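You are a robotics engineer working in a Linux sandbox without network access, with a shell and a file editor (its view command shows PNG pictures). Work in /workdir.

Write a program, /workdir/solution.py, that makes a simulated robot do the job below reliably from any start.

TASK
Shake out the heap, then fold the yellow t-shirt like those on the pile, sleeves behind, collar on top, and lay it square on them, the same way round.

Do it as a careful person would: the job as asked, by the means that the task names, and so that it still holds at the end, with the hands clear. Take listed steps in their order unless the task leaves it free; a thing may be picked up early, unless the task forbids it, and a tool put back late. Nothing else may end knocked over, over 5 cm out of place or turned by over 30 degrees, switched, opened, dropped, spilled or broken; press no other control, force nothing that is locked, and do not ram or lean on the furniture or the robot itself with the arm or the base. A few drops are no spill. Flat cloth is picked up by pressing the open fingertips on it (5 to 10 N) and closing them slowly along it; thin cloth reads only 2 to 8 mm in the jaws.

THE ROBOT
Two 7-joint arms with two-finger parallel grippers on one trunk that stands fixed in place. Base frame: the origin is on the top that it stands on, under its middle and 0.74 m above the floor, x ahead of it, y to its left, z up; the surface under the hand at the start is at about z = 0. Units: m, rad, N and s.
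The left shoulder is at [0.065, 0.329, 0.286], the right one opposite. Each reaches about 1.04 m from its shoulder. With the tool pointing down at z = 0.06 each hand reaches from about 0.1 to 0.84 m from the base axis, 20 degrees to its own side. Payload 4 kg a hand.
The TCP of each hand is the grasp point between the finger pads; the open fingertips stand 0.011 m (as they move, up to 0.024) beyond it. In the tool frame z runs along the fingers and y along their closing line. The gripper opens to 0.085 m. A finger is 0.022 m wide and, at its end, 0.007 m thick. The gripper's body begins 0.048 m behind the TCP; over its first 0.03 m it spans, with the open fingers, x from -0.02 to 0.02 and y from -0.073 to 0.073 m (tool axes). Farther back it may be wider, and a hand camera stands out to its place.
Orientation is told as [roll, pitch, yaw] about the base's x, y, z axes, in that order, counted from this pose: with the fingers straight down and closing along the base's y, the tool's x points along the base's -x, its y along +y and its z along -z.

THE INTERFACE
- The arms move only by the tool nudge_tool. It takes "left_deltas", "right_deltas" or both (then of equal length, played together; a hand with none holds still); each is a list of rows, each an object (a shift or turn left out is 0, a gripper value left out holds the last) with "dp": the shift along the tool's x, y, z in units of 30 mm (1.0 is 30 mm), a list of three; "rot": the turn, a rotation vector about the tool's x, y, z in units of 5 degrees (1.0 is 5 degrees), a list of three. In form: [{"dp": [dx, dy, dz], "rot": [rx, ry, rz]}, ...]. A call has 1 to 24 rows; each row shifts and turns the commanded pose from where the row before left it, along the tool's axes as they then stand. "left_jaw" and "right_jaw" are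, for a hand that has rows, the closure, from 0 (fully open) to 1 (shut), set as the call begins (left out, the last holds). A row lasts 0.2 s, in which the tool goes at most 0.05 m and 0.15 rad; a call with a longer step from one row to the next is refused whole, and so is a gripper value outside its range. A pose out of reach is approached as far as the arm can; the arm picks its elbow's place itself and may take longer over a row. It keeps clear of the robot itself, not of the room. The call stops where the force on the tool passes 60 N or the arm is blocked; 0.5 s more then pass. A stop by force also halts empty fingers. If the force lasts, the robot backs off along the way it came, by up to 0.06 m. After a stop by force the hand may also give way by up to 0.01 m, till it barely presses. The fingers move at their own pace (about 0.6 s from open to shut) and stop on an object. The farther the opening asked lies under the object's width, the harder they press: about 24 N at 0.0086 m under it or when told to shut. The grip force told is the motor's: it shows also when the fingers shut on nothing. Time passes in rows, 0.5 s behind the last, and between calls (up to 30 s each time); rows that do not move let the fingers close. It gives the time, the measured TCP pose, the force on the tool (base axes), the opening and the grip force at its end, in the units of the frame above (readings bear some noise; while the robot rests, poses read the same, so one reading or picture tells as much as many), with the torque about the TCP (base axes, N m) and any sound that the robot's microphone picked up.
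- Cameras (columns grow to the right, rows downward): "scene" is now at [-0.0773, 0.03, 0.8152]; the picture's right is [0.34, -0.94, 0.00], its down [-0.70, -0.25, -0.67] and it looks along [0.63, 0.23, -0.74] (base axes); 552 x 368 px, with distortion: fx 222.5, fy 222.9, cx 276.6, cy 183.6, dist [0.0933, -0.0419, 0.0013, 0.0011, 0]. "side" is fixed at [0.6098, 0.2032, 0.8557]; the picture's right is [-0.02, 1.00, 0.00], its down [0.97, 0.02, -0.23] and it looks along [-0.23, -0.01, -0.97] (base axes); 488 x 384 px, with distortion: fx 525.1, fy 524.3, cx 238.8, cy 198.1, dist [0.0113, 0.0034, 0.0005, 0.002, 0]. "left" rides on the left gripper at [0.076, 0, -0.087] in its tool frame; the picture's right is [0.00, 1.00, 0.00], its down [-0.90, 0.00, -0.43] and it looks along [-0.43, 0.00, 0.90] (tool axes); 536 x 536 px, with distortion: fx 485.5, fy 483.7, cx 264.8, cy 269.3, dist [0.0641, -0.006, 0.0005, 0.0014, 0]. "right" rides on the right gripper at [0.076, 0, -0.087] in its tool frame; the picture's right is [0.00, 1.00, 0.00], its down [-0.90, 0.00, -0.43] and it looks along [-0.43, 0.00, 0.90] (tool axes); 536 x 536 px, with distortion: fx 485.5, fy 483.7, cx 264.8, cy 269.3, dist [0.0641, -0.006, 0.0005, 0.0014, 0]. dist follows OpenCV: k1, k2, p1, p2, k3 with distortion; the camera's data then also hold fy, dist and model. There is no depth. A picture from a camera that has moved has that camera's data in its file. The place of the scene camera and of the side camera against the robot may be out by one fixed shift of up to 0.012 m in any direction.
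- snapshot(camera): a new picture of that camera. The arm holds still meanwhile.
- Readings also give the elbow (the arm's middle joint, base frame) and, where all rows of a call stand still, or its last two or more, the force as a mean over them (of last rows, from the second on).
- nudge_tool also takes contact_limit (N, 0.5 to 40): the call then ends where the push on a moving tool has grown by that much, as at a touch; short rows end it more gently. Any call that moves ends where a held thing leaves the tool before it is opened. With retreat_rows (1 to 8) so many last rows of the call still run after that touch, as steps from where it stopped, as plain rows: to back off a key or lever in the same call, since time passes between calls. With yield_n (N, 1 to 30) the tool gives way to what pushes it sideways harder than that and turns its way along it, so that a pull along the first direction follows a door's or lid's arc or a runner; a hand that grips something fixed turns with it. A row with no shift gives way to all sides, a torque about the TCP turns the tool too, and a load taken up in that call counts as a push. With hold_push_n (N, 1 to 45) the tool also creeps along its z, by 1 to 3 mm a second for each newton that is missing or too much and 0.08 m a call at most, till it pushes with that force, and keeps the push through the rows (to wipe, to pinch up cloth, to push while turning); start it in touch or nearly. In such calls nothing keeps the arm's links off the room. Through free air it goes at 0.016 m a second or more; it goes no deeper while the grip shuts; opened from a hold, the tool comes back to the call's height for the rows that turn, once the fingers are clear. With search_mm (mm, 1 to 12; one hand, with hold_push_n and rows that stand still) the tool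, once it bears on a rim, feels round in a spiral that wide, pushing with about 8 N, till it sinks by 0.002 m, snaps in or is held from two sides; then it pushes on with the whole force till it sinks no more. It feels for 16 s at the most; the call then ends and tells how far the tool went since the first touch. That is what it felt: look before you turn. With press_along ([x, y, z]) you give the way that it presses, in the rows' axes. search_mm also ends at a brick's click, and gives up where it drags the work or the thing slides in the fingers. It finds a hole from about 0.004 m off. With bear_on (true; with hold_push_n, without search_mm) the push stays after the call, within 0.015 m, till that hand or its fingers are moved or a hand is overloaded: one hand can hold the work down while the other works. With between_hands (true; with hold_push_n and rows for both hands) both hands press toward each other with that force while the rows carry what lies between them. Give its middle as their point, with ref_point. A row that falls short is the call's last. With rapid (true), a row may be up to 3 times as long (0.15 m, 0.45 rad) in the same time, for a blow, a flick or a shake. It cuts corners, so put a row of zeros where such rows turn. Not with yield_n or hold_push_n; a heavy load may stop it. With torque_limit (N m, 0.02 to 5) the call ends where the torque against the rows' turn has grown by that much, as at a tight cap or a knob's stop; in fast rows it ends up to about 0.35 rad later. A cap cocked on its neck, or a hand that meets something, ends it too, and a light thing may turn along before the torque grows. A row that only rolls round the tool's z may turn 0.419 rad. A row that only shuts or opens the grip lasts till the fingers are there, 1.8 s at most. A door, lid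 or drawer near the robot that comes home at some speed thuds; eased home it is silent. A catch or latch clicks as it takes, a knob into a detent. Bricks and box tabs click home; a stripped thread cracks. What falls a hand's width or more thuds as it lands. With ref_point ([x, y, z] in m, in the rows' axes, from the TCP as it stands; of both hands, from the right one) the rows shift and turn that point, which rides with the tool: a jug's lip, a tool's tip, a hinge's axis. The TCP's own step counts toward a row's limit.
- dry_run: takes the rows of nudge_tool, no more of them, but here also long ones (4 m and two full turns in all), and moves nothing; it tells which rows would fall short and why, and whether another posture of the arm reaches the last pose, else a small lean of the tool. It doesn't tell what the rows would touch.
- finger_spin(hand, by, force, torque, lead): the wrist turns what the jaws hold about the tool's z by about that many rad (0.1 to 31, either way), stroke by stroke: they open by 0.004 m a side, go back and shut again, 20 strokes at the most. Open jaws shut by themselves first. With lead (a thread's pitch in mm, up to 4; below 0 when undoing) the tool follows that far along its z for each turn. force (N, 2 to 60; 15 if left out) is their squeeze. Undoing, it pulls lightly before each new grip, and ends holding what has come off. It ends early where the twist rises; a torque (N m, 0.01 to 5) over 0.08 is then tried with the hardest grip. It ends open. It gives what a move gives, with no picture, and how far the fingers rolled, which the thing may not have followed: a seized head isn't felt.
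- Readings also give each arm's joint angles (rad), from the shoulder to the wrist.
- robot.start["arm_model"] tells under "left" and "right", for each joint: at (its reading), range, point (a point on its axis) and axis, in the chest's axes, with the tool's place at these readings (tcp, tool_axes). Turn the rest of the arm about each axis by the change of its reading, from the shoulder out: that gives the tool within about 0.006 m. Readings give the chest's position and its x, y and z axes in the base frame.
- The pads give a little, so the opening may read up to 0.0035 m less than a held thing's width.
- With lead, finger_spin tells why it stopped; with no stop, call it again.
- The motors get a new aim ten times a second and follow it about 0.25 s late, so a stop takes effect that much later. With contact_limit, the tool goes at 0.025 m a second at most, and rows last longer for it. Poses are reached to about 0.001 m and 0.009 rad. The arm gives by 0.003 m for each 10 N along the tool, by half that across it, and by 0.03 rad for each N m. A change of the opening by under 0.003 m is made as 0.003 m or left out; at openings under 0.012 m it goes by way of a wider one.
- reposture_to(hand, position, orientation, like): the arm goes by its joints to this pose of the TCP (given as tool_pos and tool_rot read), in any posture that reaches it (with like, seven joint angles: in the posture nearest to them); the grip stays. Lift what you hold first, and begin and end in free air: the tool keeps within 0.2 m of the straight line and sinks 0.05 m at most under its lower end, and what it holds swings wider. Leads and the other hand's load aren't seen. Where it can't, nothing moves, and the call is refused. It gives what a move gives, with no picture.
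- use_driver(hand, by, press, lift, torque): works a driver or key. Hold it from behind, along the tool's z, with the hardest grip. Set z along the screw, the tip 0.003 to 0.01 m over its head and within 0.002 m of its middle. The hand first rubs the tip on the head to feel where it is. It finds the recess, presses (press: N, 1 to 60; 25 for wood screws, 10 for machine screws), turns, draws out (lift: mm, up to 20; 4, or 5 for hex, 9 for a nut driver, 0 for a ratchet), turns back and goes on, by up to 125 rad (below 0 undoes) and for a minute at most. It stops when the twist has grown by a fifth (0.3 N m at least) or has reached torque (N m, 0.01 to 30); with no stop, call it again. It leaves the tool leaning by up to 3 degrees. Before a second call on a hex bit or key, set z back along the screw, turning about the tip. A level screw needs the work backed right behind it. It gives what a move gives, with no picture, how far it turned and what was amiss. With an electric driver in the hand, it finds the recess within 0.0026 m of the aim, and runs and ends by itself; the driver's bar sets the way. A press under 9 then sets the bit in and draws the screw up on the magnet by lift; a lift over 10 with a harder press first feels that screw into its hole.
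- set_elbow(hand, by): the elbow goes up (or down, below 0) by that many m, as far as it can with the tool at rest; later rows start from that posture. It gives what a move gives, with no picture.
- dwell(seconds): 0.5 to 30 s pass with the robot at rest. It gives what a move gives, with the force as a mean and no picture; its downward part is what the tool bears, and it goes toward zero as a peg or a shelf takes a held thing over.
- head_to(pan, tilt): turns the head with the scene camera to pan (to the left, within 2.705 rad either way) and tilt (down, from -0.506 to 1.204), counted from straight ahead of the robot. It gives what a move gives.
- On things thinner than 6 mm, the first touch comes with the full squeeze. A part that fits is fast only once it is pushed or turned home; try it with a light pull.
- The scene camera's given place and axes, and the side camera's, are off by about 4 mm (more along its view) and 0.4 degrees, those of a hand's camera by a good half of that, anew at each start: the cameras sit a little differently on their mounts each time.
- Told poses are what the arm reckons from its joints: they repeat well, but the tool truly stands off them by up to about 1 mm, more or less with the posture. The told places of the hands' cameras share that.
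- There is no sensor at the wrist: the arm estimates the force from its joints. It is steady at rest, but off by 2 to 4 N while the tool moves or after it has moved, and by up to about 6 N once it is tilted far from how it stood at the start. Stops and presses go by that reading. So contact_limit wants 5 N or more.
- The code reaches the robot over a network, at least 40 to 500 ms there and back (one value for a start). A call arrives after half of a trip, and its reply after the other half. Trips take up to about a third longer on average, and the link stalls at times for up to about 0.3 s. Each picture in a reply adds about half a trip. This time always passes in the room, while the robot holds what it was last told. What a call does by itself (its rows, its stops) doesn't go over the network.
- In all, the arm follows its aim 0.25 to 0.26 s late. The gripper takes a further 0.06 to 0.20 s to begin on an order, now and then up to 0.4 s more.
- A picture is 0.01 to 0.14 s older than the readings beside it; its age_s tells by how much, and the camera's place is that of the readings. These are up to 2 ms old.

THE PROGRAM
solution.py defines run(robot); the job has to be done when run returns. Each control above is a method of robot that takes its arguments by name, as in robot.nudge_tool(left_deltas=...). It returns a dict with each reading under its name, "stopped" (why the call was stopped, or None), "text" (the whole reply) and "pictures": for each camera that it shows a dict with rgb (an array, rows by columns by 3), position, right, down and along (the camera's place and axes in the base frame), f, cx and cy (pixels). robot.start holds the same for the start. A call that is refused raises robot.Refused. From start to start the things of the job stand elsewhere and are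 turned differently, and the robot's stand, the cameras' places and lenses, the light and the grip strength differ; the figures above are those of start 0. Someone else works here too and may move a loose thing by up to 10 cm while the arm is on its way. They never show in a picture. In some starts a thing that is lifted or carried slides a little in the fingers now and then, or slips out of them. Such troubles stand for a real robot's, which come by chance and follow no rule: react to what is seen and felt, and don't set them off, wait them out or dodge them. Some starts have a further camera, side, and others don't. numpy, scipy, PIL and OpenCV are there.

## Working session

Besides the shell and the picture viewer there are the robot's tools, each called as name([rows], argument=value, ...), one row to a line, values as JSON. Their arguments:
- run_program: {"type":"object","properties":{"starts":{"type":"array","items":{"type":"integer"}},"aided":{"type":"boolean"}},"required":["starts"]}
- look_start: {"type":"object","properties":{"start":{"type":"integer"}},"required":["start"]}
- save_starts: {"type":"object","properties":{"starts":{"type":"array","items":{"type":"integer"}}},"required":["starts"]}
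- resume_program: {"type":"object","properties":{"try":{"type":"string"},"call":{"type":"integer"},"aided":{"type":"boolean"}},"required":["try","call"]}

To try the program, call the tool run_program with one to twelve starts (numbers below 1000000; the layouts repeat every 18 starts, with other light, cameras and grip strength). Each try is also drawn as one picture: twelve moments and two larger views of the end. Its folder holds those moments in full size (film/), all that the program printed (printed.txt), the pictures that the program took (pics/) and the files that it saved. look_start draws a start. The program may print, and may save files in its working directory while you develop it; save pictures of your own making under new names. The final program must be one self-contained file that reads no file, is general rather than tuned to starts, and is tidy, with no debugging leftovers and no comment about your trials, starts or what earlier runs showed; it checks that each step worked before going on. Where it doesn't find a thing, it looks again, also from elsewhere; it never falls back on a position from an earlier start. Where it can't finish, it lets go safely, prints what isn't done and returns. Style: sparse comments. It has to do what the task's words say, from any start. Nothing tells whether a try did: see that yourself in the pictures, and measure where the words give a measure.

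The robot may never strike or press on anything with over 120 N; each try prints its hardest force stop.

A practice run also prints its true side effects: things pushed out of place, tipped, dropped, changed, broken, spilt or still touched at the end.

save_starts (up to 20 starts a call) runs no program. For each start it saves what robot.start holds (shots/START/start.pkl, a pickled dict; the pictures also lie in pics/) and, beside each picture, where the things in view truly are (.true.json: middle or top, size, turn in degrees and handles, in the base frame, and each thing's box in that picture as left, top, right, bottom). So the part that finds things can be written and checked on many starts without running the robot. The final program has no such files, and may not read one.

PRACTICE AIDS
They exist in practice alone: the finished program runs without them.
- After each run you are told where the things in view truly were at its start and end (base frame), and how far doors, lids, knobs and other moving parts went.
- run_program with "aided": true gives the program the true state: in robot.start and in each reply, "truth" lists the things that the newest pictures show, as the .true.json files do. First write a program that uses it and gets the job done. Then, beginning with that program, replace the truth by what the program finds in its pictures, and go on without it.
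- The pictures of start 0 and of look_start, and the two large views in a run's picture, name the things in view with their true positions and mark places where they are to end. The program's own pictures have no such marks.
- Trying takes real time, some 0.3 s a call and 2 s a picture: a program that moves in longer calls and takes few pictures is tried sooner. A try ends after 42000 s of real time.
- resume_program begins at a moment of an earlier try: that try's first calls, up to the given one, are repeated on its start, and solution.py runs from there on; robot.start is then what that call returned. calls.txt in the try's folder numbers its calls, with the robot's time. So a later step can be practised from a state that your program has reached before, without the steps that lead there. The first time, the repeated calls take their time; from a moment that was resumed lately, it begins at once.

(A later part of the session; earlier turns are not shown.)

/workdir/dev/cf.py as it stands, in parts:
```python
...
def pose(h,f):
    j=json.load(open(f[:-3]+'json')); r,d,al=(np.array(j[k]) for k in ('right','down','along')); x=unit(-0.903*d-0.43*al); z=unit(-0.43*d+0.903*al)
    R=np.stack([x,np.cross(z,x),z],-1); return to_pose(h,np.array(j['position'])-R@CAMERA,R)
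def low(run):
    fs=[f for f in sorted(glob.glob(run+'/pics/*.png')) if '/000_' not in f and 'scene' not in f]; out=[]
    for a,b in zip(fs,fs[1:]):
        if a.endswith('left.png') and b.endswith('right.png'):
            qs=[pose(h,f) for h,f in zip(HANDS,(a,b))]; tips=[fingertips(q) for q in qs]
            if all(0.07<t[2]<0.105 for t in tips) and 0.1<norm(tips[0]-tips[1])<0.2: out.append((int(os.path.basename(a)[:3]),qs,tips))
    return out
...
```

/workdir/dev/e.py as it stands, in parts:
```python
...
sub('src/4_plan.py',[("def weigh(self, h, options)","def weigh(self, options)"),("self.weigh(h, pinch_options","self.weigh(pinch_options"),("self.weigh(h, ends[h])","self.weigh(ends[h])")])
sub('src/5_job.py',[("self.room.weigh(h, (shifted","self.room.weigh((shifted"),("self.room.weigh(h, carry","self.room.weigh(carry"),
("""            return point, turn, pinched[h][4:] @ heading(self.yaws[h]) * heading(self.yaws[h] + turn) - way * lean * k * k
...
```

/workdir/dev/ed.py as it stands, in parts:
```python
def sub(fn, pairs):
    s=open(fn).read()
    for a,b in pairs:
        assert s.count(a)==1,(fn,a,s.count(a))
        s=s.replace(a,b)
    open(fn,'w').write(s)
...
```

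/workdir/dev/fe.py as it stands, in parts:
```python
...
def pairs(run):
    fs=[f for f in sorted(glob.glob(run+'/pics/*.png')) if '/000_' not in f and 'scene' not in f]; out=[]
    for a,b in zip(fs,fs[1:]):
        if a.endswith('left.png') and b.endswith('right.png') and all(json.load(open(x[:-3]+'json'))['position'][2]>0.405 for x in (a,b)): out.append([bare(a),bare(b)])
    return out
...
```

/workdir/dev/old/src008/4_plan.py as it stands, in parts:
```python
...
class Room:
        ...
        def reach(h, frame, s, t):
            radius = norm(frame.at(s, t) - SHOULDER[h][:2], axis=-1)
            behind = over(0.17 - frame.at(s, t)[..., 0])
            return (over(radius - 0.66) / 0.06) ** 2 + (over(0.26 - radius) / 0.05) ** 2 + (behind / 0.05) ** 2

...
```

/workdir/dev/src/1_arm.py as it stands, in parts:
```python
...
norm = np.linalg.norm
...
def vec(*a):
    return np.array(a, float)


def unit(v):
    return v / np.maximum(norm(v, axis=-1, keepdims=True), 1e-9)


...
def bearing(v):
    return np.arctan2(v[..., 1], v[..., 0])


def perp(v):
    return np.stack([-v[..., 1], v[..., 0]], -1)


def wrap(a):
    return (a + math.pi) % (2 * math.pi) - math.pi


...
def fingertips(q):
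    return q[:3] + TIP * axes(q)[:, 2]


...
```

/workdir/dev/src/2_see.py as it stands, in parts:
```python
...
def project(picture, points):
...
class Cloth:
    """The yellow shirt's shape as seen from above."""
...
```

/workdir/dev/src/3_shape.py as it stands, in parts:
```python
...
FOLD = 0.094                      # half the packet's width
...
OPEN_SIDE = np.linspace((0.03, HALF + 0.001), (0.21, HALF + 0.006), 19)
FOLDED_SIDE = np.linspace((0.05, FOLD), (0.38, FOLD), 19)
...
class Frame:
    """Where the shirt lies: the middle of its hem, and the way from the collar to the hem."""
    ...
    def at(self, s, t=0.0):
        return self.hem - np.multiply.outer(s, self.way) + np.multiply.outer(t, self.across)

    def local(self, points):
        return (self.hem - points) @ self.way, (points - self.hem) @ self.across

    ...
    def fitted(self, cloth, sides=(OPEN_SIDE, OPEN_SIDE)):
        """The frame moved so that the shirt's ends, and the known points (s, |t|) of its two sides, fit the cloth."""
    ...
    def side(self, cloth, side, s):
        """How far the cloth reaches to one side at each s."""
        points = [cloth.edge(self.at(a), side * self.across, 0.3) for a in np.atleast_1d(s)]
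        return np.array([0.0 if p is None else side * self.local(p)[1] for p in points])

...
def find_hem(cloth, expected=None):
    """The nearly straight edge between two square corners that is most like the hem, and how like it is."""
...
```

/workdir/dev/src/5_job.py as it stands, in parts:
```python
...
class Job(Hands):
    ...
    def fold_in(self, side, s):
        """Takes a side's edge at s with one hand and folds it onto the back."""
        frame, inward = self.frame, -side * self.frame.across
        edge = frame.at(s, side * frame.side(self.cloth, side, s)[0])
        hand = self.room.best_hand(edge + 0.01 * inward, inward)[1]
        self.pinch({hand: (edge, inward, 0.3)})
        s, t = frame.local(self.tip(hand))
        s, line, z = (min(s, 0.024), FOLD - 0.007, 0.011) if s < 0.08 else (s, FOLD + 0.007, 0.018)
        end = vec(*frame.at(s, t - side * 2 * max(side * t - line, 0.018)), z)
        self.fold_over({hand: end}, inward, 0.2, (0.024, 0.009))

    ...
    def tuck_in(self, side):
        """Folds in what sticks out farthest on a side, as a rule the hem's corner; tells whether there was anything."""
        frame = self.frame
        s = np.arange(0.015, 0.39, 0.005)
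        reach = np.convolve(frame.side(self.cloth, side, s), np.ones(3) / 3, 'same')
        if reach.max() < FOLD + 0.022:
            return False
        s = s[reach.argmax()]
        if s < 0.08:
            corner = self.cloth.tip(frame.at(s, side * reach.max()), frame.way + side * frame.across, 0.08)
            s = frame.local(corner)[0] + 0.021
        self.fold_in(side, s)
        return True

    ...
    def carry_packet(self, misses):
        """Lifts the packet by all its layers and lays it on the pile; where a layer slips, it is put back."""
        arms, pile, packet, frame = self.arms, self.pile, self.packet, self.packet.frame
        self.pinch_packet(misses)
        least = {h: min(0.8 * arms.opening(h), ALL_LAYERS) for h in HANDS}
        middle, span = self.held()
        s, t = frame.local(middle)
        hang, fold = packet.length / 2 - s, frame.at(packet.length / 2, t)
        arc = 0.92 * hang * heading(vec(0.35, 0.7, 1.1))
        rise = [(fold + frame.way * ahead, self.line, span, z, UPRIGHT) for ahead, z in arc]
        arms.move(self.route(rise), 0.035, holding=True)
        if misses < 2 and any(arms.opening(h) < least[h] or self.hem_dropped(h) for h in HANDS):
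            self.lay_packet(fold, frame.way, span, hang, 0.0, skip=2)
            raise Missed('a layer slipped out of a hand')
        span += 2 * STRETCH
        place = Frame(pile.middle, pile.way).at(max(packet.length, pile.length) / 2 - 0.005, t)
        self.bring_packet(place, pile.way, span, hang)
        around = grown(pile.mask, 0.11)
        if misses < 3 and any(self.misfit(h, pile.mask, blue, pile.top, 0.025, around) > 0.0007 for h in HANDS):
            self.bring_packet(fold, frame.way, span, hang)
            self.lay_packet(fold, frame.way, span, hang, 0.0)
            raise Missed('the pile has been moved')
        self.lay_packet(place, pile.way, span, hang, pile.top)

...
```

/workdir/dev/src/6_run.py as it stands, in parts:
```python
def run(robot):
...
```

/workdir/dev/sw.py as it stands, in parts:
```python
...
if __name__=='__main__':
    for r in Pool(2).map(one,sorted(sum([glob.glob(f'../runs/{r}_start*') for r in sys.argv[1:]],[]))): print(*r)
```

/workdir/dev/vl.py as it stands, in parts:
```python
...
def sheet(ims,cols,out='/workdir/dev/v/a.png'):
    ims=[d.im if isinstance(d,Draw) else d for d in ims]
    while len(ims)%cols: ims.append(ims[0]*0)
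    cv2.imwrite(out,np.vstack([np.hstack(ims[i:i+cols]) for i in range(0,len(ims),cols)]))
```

View /workdir/dev/v/a.png

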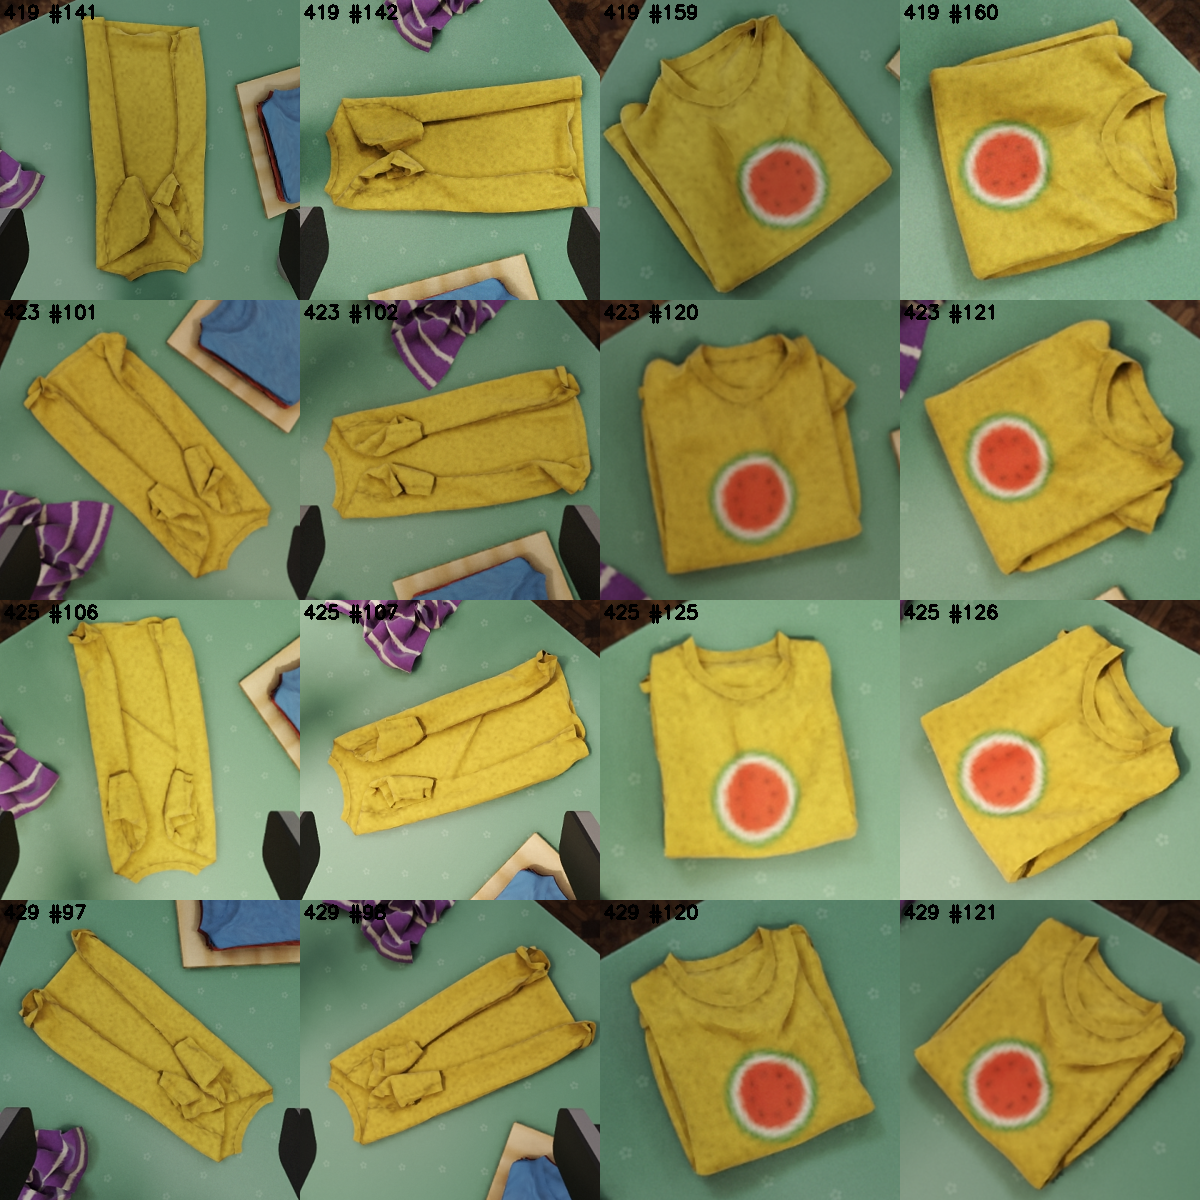

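```bash
cd /workdir/dev; cat cf.py | head -30; cat fs.py; sed -n 1,12p ../runs/032_start423/calls.txt | cut -c1-300; grep -n "def pinch_options" -A48 src/1_arm.py
```

```text
# cross fold: where the fingertips pinched (strip frame), and the overshoot of the top layer
from chk import *
from multiprocessing import Pool
def pose(h,f):
    j=json.load(open(f[:-3]+'json')); r,d,al=(np.array(j[k]) for k in ('right','down','along')); x=unit(-0.903*d-0.43*al); z=unit(-0.43*d+0.903*al)
    R=np.stack([x,np.cross(z,x),z],-1); return to_pose(h,np.array(j['position'])-R@CAMERA,R)
def low(run):
    fs=[f for f in sorted(glob.glob(run+'/pics/*.png')) if '/000_' not in f and 'scene' not in f]; out=[]
    for a,b in zip(fs,fs[1:]):
        if a.endswith('left.png') and b.endswith('right.png'):
            qs=[pose(h,f) for h,f in zip(HANDS,(a,b))]; tips=[fingertips(q) for q in qs]
            if all(0.07<t[2]<0.105 for t in tips) and 0.1<norm(tips[0]-tips[1])<0.2: out.append((int(os.path.basename(a)[:3]),qs,tips))
    return out
def one(run):
    Ls=pairs(run); out=[]
    for n,qs,tips in low(run):
        bef=[L for L in Ls if L[0].n<n][-1]; aft=[L for L in Ls if L[0].n>n]
        try:
            C=Cloth(bef,ALL)
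            if not(0.06<C.area<0.09) or C.motif>0.001: continue
            mid=(tips[0]+tips[1])[:2]/2; way=unit(C.middle-mid); f=Frame(C.middle+way*0.21,way).fitted(C,(FOLDED_SIDE,FOLDED_SIDE))
            C1=Cloth(aft[1],ALL,0.015); K=Packet(C1,f.way)
            if C1.motif<0.001: continue
        except Exception as e: continue
        st=[f.local(fingertips(shifted(q,0,slide(q[3],f.way,0.043)))[:2]) for q in qs]
        e=f.ends(C,[0.054,-0.054,0.0]); s=f.local(K.middle)[0]; fold=s+K.length/2; col=s-K.length/2
        sh=f.ends(C,[x[1] for x in st])[1]
        out.append((col,run[8:],'tips s %.0f %.0f t %.0f %.0f edge %.0f %.0f collar %.0f %.0f hem %.0f | fold %.0f collar at %.0f  turn %+.1f yaw off %+.0f %+.0f'%(st[0][0]*1e3,st[1][0]*1e3,st[0][1]*1e3,st[1][1]*1e3,*sh*1e3,*e[1][:2]*1e3,e[0].mean()*1e3,fold*1e3,col*1e3,math.degrees(wrap(bearing(K.way)-bearing(f.way))),*[math.degrees(wrap(2*(q[3]-bearing(perp(f.way))))/2) for q in qs]),[np.mean([x[0] for x in st]),e[1][:2].mean(),fold,col]))
    return out
if __name__=='__main__':
# all looks of log-less runs: python3 fs.py RUN start[:first] ...
from fe import *
px=int(os.environ.get('PX',180)); ims=[]; cols=int(os.environ.get('COLS',8))
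for a in sys.argv[2:]:
    S,_,k=a.partition(':'); T=truepile(S); row=[]
    for L in pairs(f'../runs/{sys.argv[1]}_start{S}')[int(k or 0):]:
        m=blob(vote(L,yellow,0.005)[0]>0.5); A=area(m); c=GRID[m].mean(0) if m.any() else T.middle
        half=0.3 if A>0.1 else 0.26 if A>0.06 else 0.17; z=0.065 if norm(c-T.middle)<0.07 else 0.008
        d=Draw(rgbmap(L,z),c,half,(px+.5)*CELL/2/half); d.text(f'{S} #{L[0].n}'); row.append(d.im[:px,:px])
    ims+=row+[row[0]*0]*(-len(row)%cols)
sheet(ims,cols)
1 4.7 s nudge_tool
2 4.9 s snapshot
3 5.2 s snapshot
4 5.5 s snapshot
5 8.5 s nudge_tool
6 8.7 s snapshot
7 9.0 s snapshot
8 12.1 s nudge_tool
9 12.3 s snapshot
10 12.6 s snapshot
11 14.4 s nudge_tool
12 16.1 s nudge_tool
219:def pinch_options(h, xy, inward, slack, later=(), scoop=0.0, gap=0.0, centred=False):
220-    """Pinches that close on xy along the inward way, give or take slack, with the outer finger a little lower.
221-
222-    later lists the places that the hand will go to, each with the turn it will have made by then.
223-    If centred, a turned or leaning hand is shifted so that its fingers' lowest corners straddle the way.
224-    """
225-    half, off, lean, dip = mixes([-1, 0, 1], np.linspace(-slack, slack, 7), np.arange(-7, 8) * 0.09,
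226-                                 np.unique([scoop, scoop / 2]))
227-    yaws = closing_yaw(h, inward) + half * math.pi + off
228-    leans = lean[:, None] * heading(yaws) + dip[:, None] * heading(bearing(inward) + off)
229-    q = poses_at(vec(*xy, 0), yaws, leans, gap)
230-    q[:, :2] -= slide(yaws, inward, gap)
231-    if centred:
232-        corner = np.interp(lean, [-0.4, -0.12, 0.12, 0.4], [-0.008, 0, 0, 0.008])
233-        q[:, :2] += np.outer(gap / 2 * np.sin(off), perp(inward)) + corner[:, None] * heading(yaws)
234-    roll = roll_joint(h, q)
235-    cost = strain(h, q) + lean_cost(lean) + 2 * off ** 2 + 8 * (scoop - dip) + 0.01 * roll ** 2
236-    rolls = [roll_joint(h, q * vec(0, 0, 0, 1, 0, 0) + vec(*place, 0, turn, 0, 0)) for place, turn in later]
237-    return q, cost + over(roll_cost(np.array([roll + 2 * SIDE[h] * off, *rolls])).max(0) - roll_cost(roll))
238-
239-
240-def look_options(h, target, height, aside):
241-    """Poses whose camera looks down at the target, preferably from the hand's own side."""
242-    dx, dy, rise, turn = mixes(np.arange(-5, 4) * 0.07, np.arange(-7, 8) * 0.05, [0.0, -0.08], [-0.6, 0.0, 0.6])
243-    offset = np.stack([dx, dy, height + rise], 1)
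244-    along = -unit(offset)
245-    outward = np.c_[heading(bearing(target - SHOULDER[h][:2]) + turn), 0 * turn]
246-    upward = unit(outward - (outward * along).sum(1, keepdims=True) * along)
247-    x, z = unit(0.903 * upward - 0.43 * along), unit(0.903 * along + 0.43 * upward)
248-    R = np.stack([x, np.cross(z, x), z], -1)
249-    q = to_pose(h, vec(*target, 0) + offset - R @ CAMERA, R)
250-    return q, strain(h, q) + 20 * (dx ** 2 + (dy - aside * SIDE[h]) ** 2) - 8 * rise + 0.3 * turn ** 2
251-
252-
253-def choose(options, room=0.03, keep=40, lift=0.0, before=None):
254-    """The cheapest poses and their cost; the arms keep clear there, when lifted and on the way from before."""
255-    def passed(h, q):
256-        return [q] + ([shifted(q, lift)] if lift else []) + ([(q + before[h]) / 2] if before else [])
257-
258-    order = {h: np.argsort(cost)[:keep] for h, (_, cost) in options.items()}
259-    best = {h: options[h][0][order[h][0]] for h in options}
260-    if len(options) < 2 or clearance(*(np.array(passed(h, best[h])) for h in HANDS)).min() > room:
261-        return best, sum(cost.min() for _, cost in options.values())
262-    (ql, cl), (qr, cr) = [(options[h][0][order[h]], options[h][1][order[h]]) for h in HANDS]
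263-    apart = np.inf
264-    for left, right in zip(passed('left', ql), passed('right', qr)):
265-        a, b = balls('left', left), balls('right', right)
266-        between = gaps(a.reshape(-1, 3), b.reshape(-1, 3)).reshape(len(a), -1, len(b), len(RADII))
267-        apart = np.minimum(apart, (between - RADII[:, None, None] - RADII).min((1, 3)))
```

```bash
cd /workdir/dev; cat > tk.py <<'EOF'
# hem-corner tucks: before / after crops in the shirt's frame, and the pinch pose
from cf import *
def singles(run):
    fs=[f for f in sorted(glob.glob(run+'/pics/*.png')) if '/000_' not in f and 'scene' not in f]; out=[]
    for i,f in enumerate(fs):
        h=f.split('_')[-1][:-4]; q=pose(h,f); t=fingertips(q)
        if not 0.07<t[2]<0.105: continue
        near=[g for g in fs[max(i-1,0):i+2] if g!=f and 0.07<fingertips(pose(g.split('_')[-1][:-4],g))[2]<0.105 and g.split('_')[-1]!=f.split('_')[-1]]
        if not near: out.append((int(os.path.basename(f)[:3]),h,q))
    return out
def crop(v,f,side,z=0.008,n=150):
    s,t=np.meshgrid(np.linspace(-0.03,0.15,n),np.linspace(0.0,0.18,n),indexing='ij')
    P=np.dstack([f.at(s,side*t),z+0*s]).reshape(-1,3); uv=project(v.picture,P).reshape(n,n,2).astype(np.float32)
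    return cv2.remap(v.picture['rgb'][...,::-1].copy(),uv[...,0],uv[...,1],cv2.INTER_CUBIC)
def one(run):
    Ls=pairs(run); out=[]; S=singles(run)
    try: n0=[n for n,qs,tips in low(run) if n>S[0][0] and 0.06<Cloth([L for L in Ls if L[0].n<n][-1],ALL).area<0.095][0]
    except Exception: return out
    for n,qs,tips in low(run):
        if n==n0:
            C=Cloth([L for L in Ls if L[0].n<n][-1],ALL); mid=(tips[0]+tips[1])[:2]/2; way=unit(C.middle-mid); f=Frame(C.middle+way*0.21,way).fitted(C,(FOLDED_SIDE,FOLDED_SIDE))
    for n,h,q in S:
        if n>n0: continue
        s,t=f.local(fingertips(q)[:2]); side=1 if t>0 else -1
        if s>0.1: continue
        bef=[L for L in Ls if L[0].n<n][-1]; aft=[L for L in Ls if L[0].n>n][0]
        r=f.side(Cloth(bef,ALL),side,vec(0.02,0.06,0.12,0.2)); r1=f.side(Cloth(aft,ALL),side,vec(0.015,0.03,0.06))
        inward=-side*f.across; off=math.degrees(wrap(2*(q[3]-bearing(perp(inward))))/2)*side
        txt='%s %s side %+d tip s %.0f t %.0f off %+.0f lean_s %+.2f lean_in %+.2f before %s after %s'%(run[-3:],h[0],side,s*1e3,side*t*1e3,off,q[4:]@-f.way,q[4:]@inward,(r*1e3).round().astype(int),(r1*1e3).round().astype(int))
        k=lambda L:min(L,key=lambda v:norm(vec(*v.picture['position'])[:2]-f.at(0.02,side*0.1)))
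        im=np.vstack([crop(k(bef),f,side),crop(k(aft),f,side)]); cv2.putText(im,'%s%s %s'%(run[-3:],'L' if side>0 else 'R',h[0]),(3,14),0,0.45,(0,0,0),1)
        out.append((txt,im))
    return out
if __name__=='__main__':
    R=sum(Pool(2).map(one,sorted(sum([glob.glob(f'../runs/{r}_start*') for r in sys.argv[1:]],[]))),[])
    for t,_ in R: print(t)
    sheet([i for _,i in R],10)
EOF
time python3 tk.py 032 030
```

```text
multiprocessing.pool.RemoteTraceback: 
"""
Traceback (most recent call last):
  File "/workdir/dev/tk.py", line 31, in one
    im=np.vstack([crop(k(bef),f,side),crop(k(aft),f,side)]); cv2.putText(im,'%s%s %s'%(run[-3:],'L' if side>0 else 'R',h[0]),(3,14),0,0.45,(0,0,0),1)
                  ~~~~^^^^^^^^^^^^^^^
  File "/workdir/dev/tk.py", line 13, in crop
    P=np.dstack([f.at(s,side*t),z+0*s]).reshape(-1,3); uv=project(v.picture,P).reshape(n,n,2).astype(np.float32)
                                                          ^^^^^^^^^^^^^^^^^^^^^^^^^^^^
AttributeError: 'tuple' object has no attribute 'reshape'
"""

The above exception was the direct cause of the following exception:

Traceback (most recent call last):
  File "/workdir/dev/tk.py", line 35, in <module>
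    R=sum(Pool(2).map(one,sorted(sum([glob.glob(f'../runs/{r}_start*') for r in sys.argv[1:]],[]))),[])
          ~~~~~~~~~~~^^^^^^^^^^^^^^^^^^^^^^^^^^^^^^^^^^^^^^^^^^^^^^^^^^^^^^^^^^^^^^^^^^^^^^^^^^^^^^
AttributeError: 'tuple' object has no attribute 'reshape'

real	0m3.125s
user	0m4.795s
sys	0m0.814s
```

```bash
cd /workdir/dev; grep -n "^def project" -A12 src/2_see.py; sed -i 's/uv=project(v.picture,P).reshape(n,n,2)/uv=project(v.picture,P)[0].reshape(n,n,2)/' tk.py; time python3 tk.py 032 030
```

```text
10:def project(picture, points):
11-    d = points - np.asarray(picture['position'])
12-    depth = d @ np.asarray(picture['along'])
13-    x, y = (d @ np.asarray(picture[k]) / np.maximum(depth, 1e-3) for k in ('right', 'down'))
14-    k1, k2, p1, p2, k3 = picture.get('dist', [0] * 5)
15-    r2 = np.minimum(x * x + y * y, 3.0)
16-    scale = 1 + r2 * (k1 + r2 * (k2 + r2 * k3))
17-    u = picture['f'] * (x * scale + 2 * p1 * x * y + p2 * (r2 + 2 * x * x)) + picture['cx']
18-    v = picture.get('fy', picture['f']) * (y * scale + p1 * (r2 + 2 * y * y) + 2 * p2 * x * y) + picture['cy']
19-    return np.where((r2 < 2.6)[..., None], np.stack([u, v], -1), -100.0), depth
20-
21-
22-def disc(radius):
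387 l side +1 tip s 35 t 132 off -2 lean_s +0.00 lean_in +0.08 before [149 135 112  99] after [84 85 90]
387 l side -1 tip s 53 t 152 off -3 lean_s +0.10 lean_in +0.08 before [114 172 151 121] after [89 88 89]
396 l side +1 tip s 56 t 143 off +1 lean_s -0.00 lean_in +0.08 before [ 36 151 117  96] after [72 79 84]
396 l side -1 tip s 62 t 151 off +1 lean_s -0.01 lean_in +0.08 before [ 66 165 139 105] after [83 81 83]
398 l side +1 tip s 52 t 136 off +15 lean_s -0.27 lean_in -0.03 before [  0 147 124 101] after [70 74 77]
398 l side -1 tip s 68 t 165 off +5 lean_s -0.00 lean_in +0.08 before [  0 176 151 117] after [88 89 90]
399 l side +1 tip s 51 t 137 off -2 lean_s +0.00 lean_in +0.07 before [129 141 111  96] after [87 89 91]
399 l side -1 tip s 55 t 150 off +3 lean_s -0.01 lean_in +0.08 before [139 160 130 104] after [82 83 88]
402 l side +1 tip s 89 t 135 off +1 lean_s -0.00 lean_in +0.08 before [  0 137 129  93] after [79 78 81]
402 l side -1 tip s 71 t 160 off +2 lean_s +0.00 lean_in +0.08 before [  0 171 139 107] after [81 82 84]
403 l side +1 tip s 51 t 141 off -2 lean_s +0.00 lean_in +0.07 before [135 145 118  96] after [85 87 90]
403 l side -1 tip s 54 t 148 off +2 lean_s -0.01 lean_in +0.08 before [111 159 145 109] after [86 87 91]
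404 l side +1 tip s 46 t 145 off +0 lean_s -0.00 lean_in +0.08 before [148 147 116  93] after [91 90 93]
404 l side -1 tip s 47 t 150 off +1 lean_s -0.01 lean_in +0.08 before [122 161 138 107] after [88 87 90]
407 l side +1 tip s 64 t 146 off +1 lean_s -0.00 lean_in +0.09 before [  7 161 128 100] after [79 85 87]
407 l side -1 tip s 57 t 151 off +1 lean_s -0.01 lean_in +0.07 before [106 158 133  92] after [85 86 91]
408 l side +1 tip s 34 t 131 off -2 lean_s +0.00 lean_in +0.08 before [135 136 115  97] after [85 84 86]
408 l side -1 tip s 64 t 158 off -3 lean_s +0.09 lean_in +0.08 before [ 85 174 155 121] after [91 90 91]
412 l side +1 tip s 58 t 137 off -19 lean_s +0.20 lean_in +0.02 before [ 29 146 126  89] after [75 82 85]
412 l side -1 tip s 69 t 153 off +3 lean_s +0.09 lean_in +0.05 before [ 57 187 147 112] after [92 90 90]
413 l side +1 tip s 47 t 123 off -2 lean_s +0.00 lean_in +0.08 before [106 129  95  90] after [72 77 80]
413 l side -1 tip s 77 t 168 off +4 lean_s -0.01 lean_in +0.07 before [  0 179 153 121] after [92 91 93]
418 l side +1 tip s 26 t 110 off +1 lean_s -0.00 lean_in +0.08 before [120 116 110 101] after [82 86 93]
418 l side -1 tip s 51 t 132 off +1 lean_s -0.00 lean_in +0.08 before [109 141 129 108] after [97 98 95]
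419 l side -1 tip s 52 t 149 off +1 lean_s +0.00 lean_in +0.08 before [116 161 132 105] after [95 99 99]
420 l side +1 tip s 62 t 142 off +1 lean_s -0.00 lean_in +0.08 before [ 77 157 126  96] after [86 83 84]
420 l side -1 tip s 53 t 151 off +1 lean_s -0.01 lean_in +0.08 before [104 163 141 109] after [83 84 89]
421 l side +1 tip s 46 t 119 off -3 lean_s +0.01 lean_in +0.08 before [133 125  97  90] after [80 82 87]
421 l side -1 tip s 62 t 163 off +4 lean_s -0.01 lean_in +0.08 before [ 92 176 137 116] after [87 85 86]
422 l side +1 tip s 61 t 148 off +2 lean_s -0.01 lean_in +0.08 before [134 162 125 101] after [103 101  99]
423 l side +1 tip s 65 t 134 off -3 lean_s +0.00 lean_in +0.08 before [ 48 143 114  93] after [64 76 81]
423 l side -1 tip s 75 t 146 off -13 lean_s +0.10 lean_in +0.06 before [ 51 172 165 123] after [ 92 102  95]
424 l side +1 tip s 49 t 134 off -1 lean_s +0.00 lean_in +0.08 before [123 138 105  95] after [84 85 90]
424 l side -1 tip s 52 t 154 off +1 lean_s +0.00 lean_in +0.08 before [107 159 129 110] after [82 85 91]
425 l side +1 tip s 73 t 150 off +3 lean_s -0.00 lean_in +0.08 before [ 66 163 142 108] after [97 95 93]
425 l side -1 tip s 43 t 132 off -0 lean_s +0.00 lean_in +0.08 before [152 138 121 104] after [76 81 91]
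426 l side +1 tip s 43 t 141 off +0 lean_s -0.01 lean_in +0.08 before [147 141 110  93] after [91 92 92]
426 l side -1 tip s 35 t 140 off -5 lean_s +0.09 lean_in +0.07 before [160 159 143 114] after [90 89 84]
427 l side +1 tip s 43 t 135 off -1 lean_s -0.00 lean_in +0.08 before [148 140 112  98] after [83 83 85]
427 l side -1 tip s 56 t 160 off -15 lean_s +0.19 lean_in +0.03 before [ 74 171 133 104] after [80 82 84]
428 l side +1 tip s 57 t 136 off -2 lean_s +0.00 lean_in +0.08 before [105 140 112  91] after [84 83 88]
428 l side -1 tip s 67 t 149 off +3 lean_s -0.00 lean_in +0.08 before [ 48 165 140  97] after [82 85 88]
429 l side +1 tip s 54 t 140 off -4 lean_s +0.01 lean_in +0.09 before [ 76 149 121  92] after [71 81 86]
429 l side -1 tip s 71 t 150 off +4 lean_s -0.01 lean_in +0.08 before [ 43 163 134  96] after [96 95 96]
real	0m9.742s
user	0m16.470s
sys	0m1.617s
```

View /workdir/dev/v/a.png

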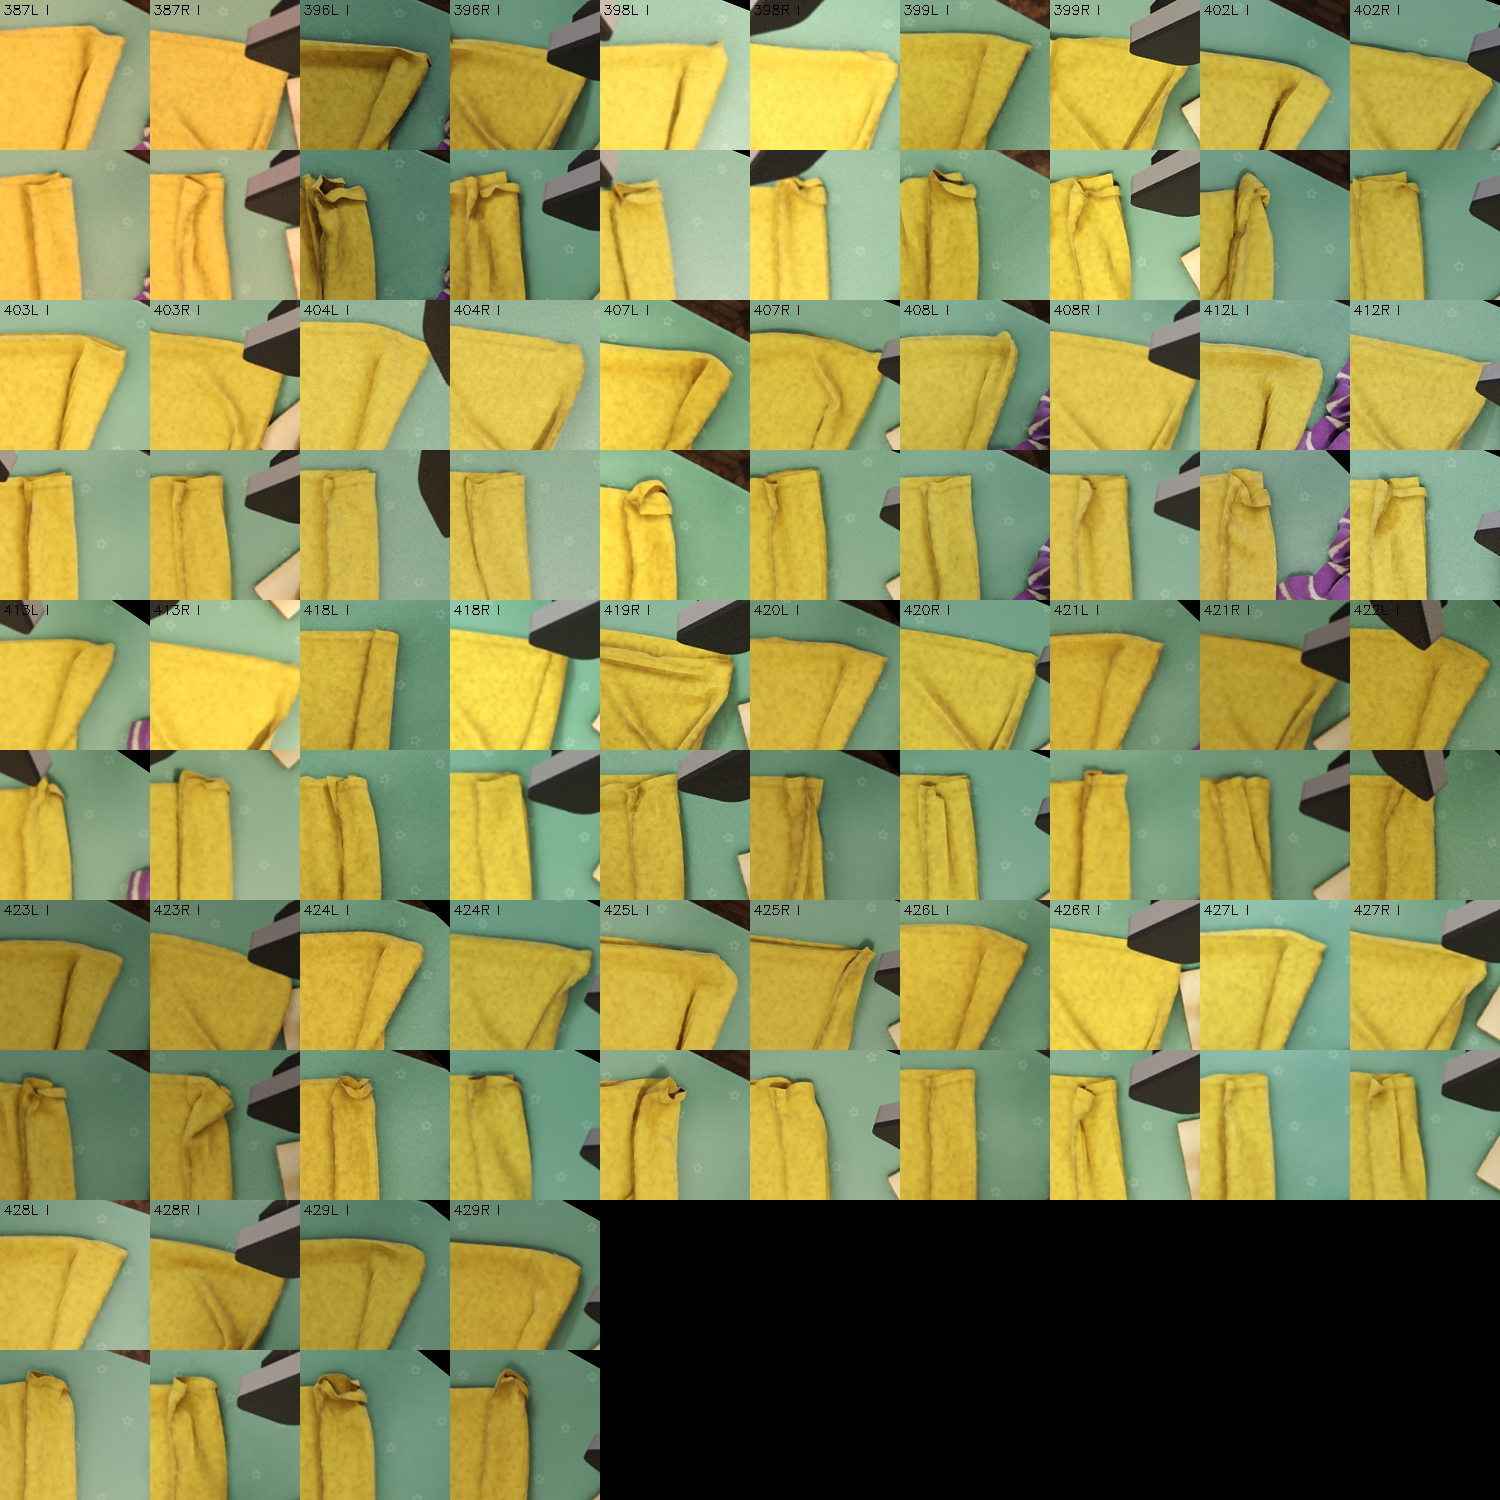

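```bash
cd /workdir/dev; PX=250 COLS=6 python3 fs.py 032 423:6; cat ../runs/032_start423/printed.txt | tail -5; tail -1 ../runs/032_start423/calls.txt
```

```text
The yellow t-shirt is not shaken out, not folded, not laid neatly on the pile: the shirt would not lie flat.
266 608.7 s nudge_tool
```

View /workdir/dev/v/a.png

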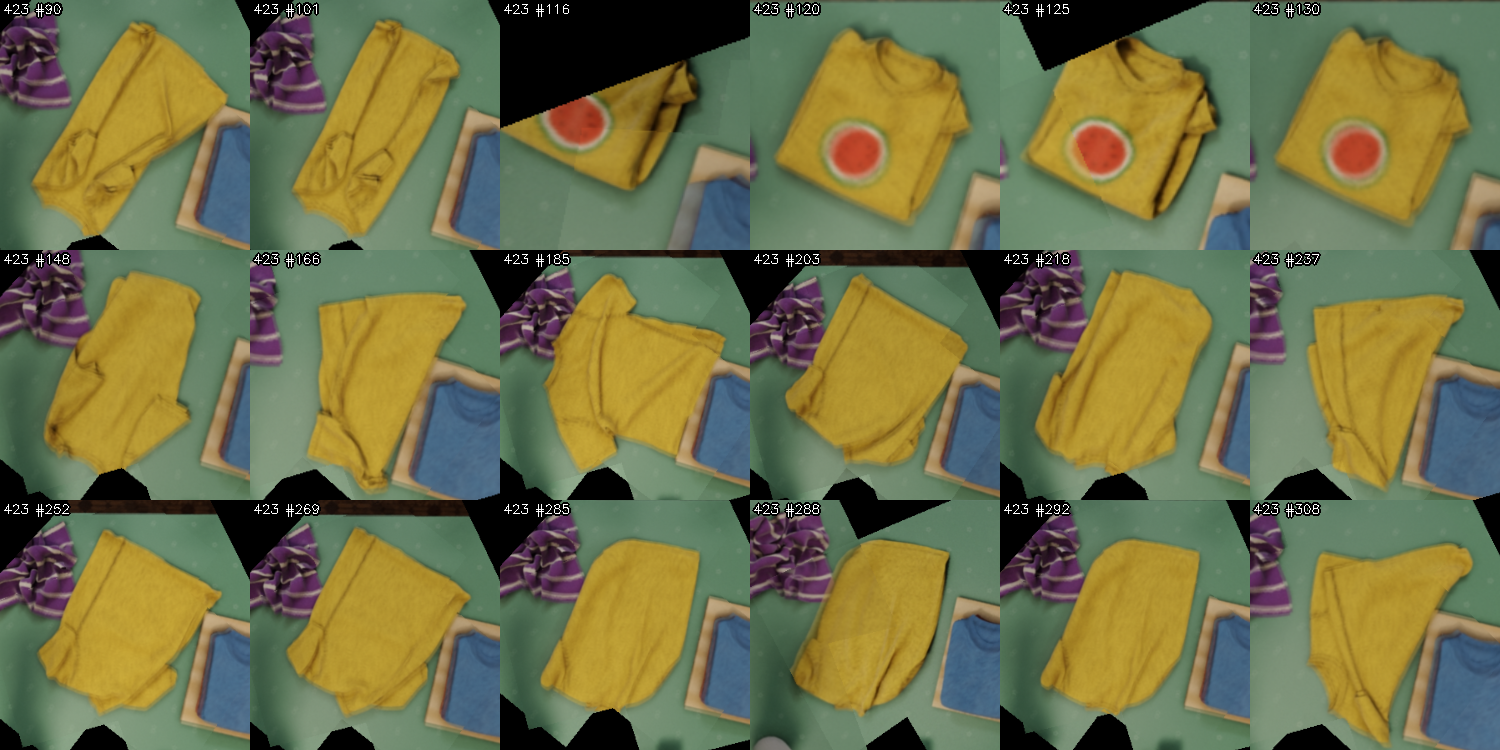

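```bash
cd /workdir/dev; cat > rp.py <<'EOF'
# replays the frame through the side folds; prints the hem reach as the program saw it
from tk import *
def one(run):
    Ls=pairs(run); S=singles(run); out=[]
    if not S: return out
    L=[L for L in Ls if L[0].n<S[0][0]][-1]; C=Cloth(L,ALL); f=find_hem(C)[0].fitted(C); sides={1:OPEN_SIDE,-1:OPEN_SIDE}; last=None; txt=run[-3:]
    try: n0=[n for n,qs,tips in low(run) if n>S[0][0]][0]
    except Exception: return out
    for n,h,q in S:
        if n>n0: break
        s0,t=f.local(fingertips(q)[:2]); side=1 if t>0 else -1
        if last and side!=last: sides[last]=np.c_[FOLDED_SIDE[:,0],f.side(C,last,FOLDED_SIDE[:,0])]
        sides[side]=np.empty((0,2)); last=side
        C=Cloth([L for L in Ls if L[0].n>n][0],ALL); f=f.fitted(C,sides.values())
        s=np.arange(0.015,0.39,0.005); r=np.convolve(f.side(C,side,s),np.ones(3)/3,'same')
        txt+=' | %s s%3.0f hem %3.0f rest %3.0f'%('L' if side>0 else 'R',s0*1e3,r[s<0.05].max()*1e3,r[s>=0.05].max()*1e3)
    f=f.fitted(C,(FOLDED_SIDE,FOLDED_SIDE))
    txt+=' || '+' '.join('%3.0f'%(np.convolve(f.side(C,k,s),np.ones(3)/3,'same')[s<0.05].max()*1e3) for k in (1,-1))
    return [txt]
if __name__=='__main__':
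    for r in Pool(2).map(one,sorted(sum([glob.glob(f'../runs/{r}_start*') for r in sys.argv[1:]],[]))): print(*r)
EOF
time python3 rp.py 030 032
```

```text
387 | L s352 hem 156 rest 145 | L s 33 hem  96 rest 102 | R s337 hem 166 rest 163 | R s 42 hem  80 rest  99 ||  90  89
396 | L s321 hem 151 rest 144 | L s 43 hem  82 rest  89 | R s334 hem 165 rest 165 | R s 53 hem  82 rest  93 ||  81  82

398 | L s336 hem 158 rest 154 | L s 42 hem  87 rest  94 | R s348 hem 166 rest 160 | R s 47 hem  90 rest 111 ||  86  90
399 | L s333 hem 156 rest 148 | L s 50 hem  96 rest  97 | R s327 hem 164 rest 153 | R s 43 hem  84 rest 100 ||  92  86
402 | L s319 hem 145 rest 151 | L s 67 hem  85 rest  89 | R s333 hem 168 rest 170 | R s 60 hem  83 rest  95 ||  85  83
403 | L s339 hem 153 rest 149 | L s 47 hem  91 rest  94 | R s350 hem 159 rest 158 | R s 44 hem  92 rest 107 ||  94  89
404 | L s341 hem 160 rest 153 | L s 44 hem  93 rest  96 | R s340 hem 159 rest 159 | R s 41 hem  88 rest  96 ||  92  89
407 | L s336 hem 153 rest 154 | L s 53 hem  88 rest  93 | R s331 hem 160 rest 158 | R s 49 hem  87 rest  96 ||  88  87
408 | L s335 hem 150 rest 147 | L s 29 hem  96 rest 101 | R s353 hem 162 rest 161 | R s 50 hem  86 rest  95 ||  91  91
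412 | L s330 hem 153 rest 153 | L s 51 hem  93 rest  98 | R s340 hem 178 rest 176 | R s 58 hem  86 rest  91 ||  87  92
413 | L s322 hem 146 rest 136 | L s 37 hem  89 rest  93 | R s337 hem 169 rest 169 | R s 57 hem  94 rest  98 ||  92  92
418 | L s343 hem 120 rest 117 | L s 18 hem  96 rest 103 | R s336 hem 145 rest 138 | R s 44 hem  99 rest 100 ||  95 100
419 | L s343 hem 115 rest 114 | R s321 hem 158 rest 154 | R s 46 hem  95 rest  99 || 108  99
420 | L s343 hem 158 rest 148 | L s 45 hem  89 rest  94 | R s342 hem 161 rest 161 | R s 47 hem  87 rest  97 ||  90  86
421 | L s335 hem 147 rest 139 | L s 44 hem  97 rest  97 | R s346 hem 165 rest 162 | R s 45 hem  81 rest  97 ||  93  86
422 | L s341 hem 155 rest 151 | L s 54 hem  96 rest  95 | R s342 hem 109 rest 109 || 100 103
423 | L s324 hem 156 rest 153 | L s 54 hem  92 rest  96 | R s339 hem 163 rest 165 | R s 52 hem 108 rest 106 ||  96 103
424 | L s310 hem 153 rest 148 | L s 44 hem  97 rest  99 | R s339 hem 161 rest 152 | R s 42 hem  85 rest  96 ||  93  87
425 | L s345 hem 154 rest 154 | L s 55 hem  95 rest  92 | R s344 hem 158 rest 146 | R s 41 hem  91 rest 102 || 101  86
426 | L s347 hem 152 rest 143 | L s 38 hem  93 rest  95 | R s348 hem 168 rest 165 | R s 31 hem  90 rest  96 ||  91  90
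427 | L s355 hem 154 rest 145 | L s 38 hem  90 rest  95 | R s335 hem 164 rest 159 | R s 45 hem  79 rest  97 ||  88  82
428 | L s315 hem 154 rest 147 | L s 53 hem  92 rest  92 | R s333 hem 163 rest 162 | R s 55 hem  88 rest  97 ||  91  88
429 | L s333 hem 160 rest 158 | L s 48 hem  91 rest  96 | R s333 hem 155 rest 154 | R s 51 hem  97 rest 100 ||  89  96
real	0m9.750s
user	0m16.241s
sys	0m2.223s
```

```bash
cd /workdir/dev; cat > e33.py <<'EOF'
from ed import sub
sub('src/5_job.py',[
("""        if reach.max() < FOLD + 0.022:
            return False
        s = s[reach.argmax()]
""","""        if (reach < FOLD + np.where(s < 0.05, 0.01, 0.022)).all():
            return False
        s = s[reach.argmax() if reach.max() > FOLD + 0.022 else reach[s < 0.05].argmax()]
"""),
("(min(s, 0.024), FOLD - 0.007, 0.011)","(min(s, 0.024), FOLD - 0.009, 0.011)"),
("""        place = Frame(pile.middle, pile.way).at(max(packet.length, pile.length) / 2 - 0.005, t)
""","""        back = max(packet.length, pile.length) / 2 + (0.002 if self.deep else -0.005)
        place = Frame(pile.middle, pile.way).at(back, t)
"""),
])
EOF
cat ed.py; python3 e33.py; sed -n '/def tuck_in/,/return True/p' src/5_job.py; cat mk.sh all.sh; python3 col.py 032 2>&1 | tail -14 | cut -c1-220
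```

```text
def sub(fn, pairs):
    s=open(fn).read()
    for a,b in pairs:
        assert s.count(a)==1,(fn,a,s.count(a))
        s=s.replace(a,b)
    open(fn,'w').write(s)
def cut(fn,a,b,new):
    s=open(fn).read(); i=s.index(a); j=s.index(b,i) if b else len(s); open(fn,'w').write(s[:i]+new+s[j:])
    def tuck_in(self, side):
        """Folds in what sticks out farthest on a side, as a rule the hem's corner; tells whether there was anything."""
        frame = self.frame
        s = np.arange(0.015, 0.39, 0.005)
        reach = np.convolve(frame.side(self.cloth, side, s), np.ones(3) / 3, 'same')
        if (reach < FOLD + np.where(s < 0.05, 0.01, 0.022)).all():
            return False
        s = s[reach.argmax() if reach.max() > FOLD + 0.022 else reach[s < 0.05].argmax()]
        if s < 0.08:
            corner = self.cloth.tip(frame.at(s, side * reach.max()), frame.way + side * frame.across, 0.08)
            s = frame.local(corner)[0] + 0.021
        self.fold_in(side, s)
        return True
cat /workdir/dev/src/[1-8]*.py /workdir/dev/$1 > /workdir/solution.py
export OMP_NUM_THREADS=1 OPENBLAS_NUM_THREADS=1; python3 t1.py 0 1 2 3 4 5 6 7 8 > /tmp/a.txt 2>&1 & python3 t1.py 9 10 11 12 13 14 15 16 17 > /tmp/b.txt 2>&1; wait; cat /tmp/a.txt /tmp/b.txt
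032_start418 L0 226 hang 156 in 70 from shoulder 57 61 | L 217 dL -10 collar at +2 fold at -1 bare 10 turn -1.7
032_start419 L0 224 hang 157 in 67 from shoulder 50 53 | L 227 dL +2 collar at +12 fold at -2 bare 4 turn -1.4
032_start429 L0 213 hang 145 in 67 from shoulder 60 60 | L 208 dL -5 collar at +15 fold at -20 bare 2 turn -0.6
032_start424 L0 215 hang 150 in 65 from shoulder 51 50 | L 213 dL -2 collar at -5 fold at -2 bare 20 turn -1.1
032_start425 L0 220 hang 158 in 63 from shoulder 54 49 | L 213 dL -7 collar at -4 fold at -3 bare 21 turn -8.0
032_start420 L0 225 hang 164 in 60 from shoulder 44 51 | L 225 dL +0 collar at +3 fold at +6 bare 14 turn -1.4
032_start428 L0 221 hang 161 in 60 from shoulder 47 39 | L 228 dL +7 collar at +8 fold at +6 bare 6 turn -0.6
032_start427 L0 220 hang 161 in 59 from shoulder 39 50 | L 218 dL -2 collar at +2 fold at +2 bare 11 turn +0.3
032_start422 L0 217 hang 158 in 58 from shoulder 45 55 | L 227 dL +10 collar at +11 fold at +1 bare 4 turn +0.9
032_start426 L0 217 hang 162 in 56 from shoulder 49 44 | L 227 dL +9 collar at +13 fold at -1 bare 4 turn -1.1
032_start421 L0 212 hang 158 in 54 from shoulder 51 43 | L 218 dL +6 collar at +4 fold at -5 bare 7 turn -2.6
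```

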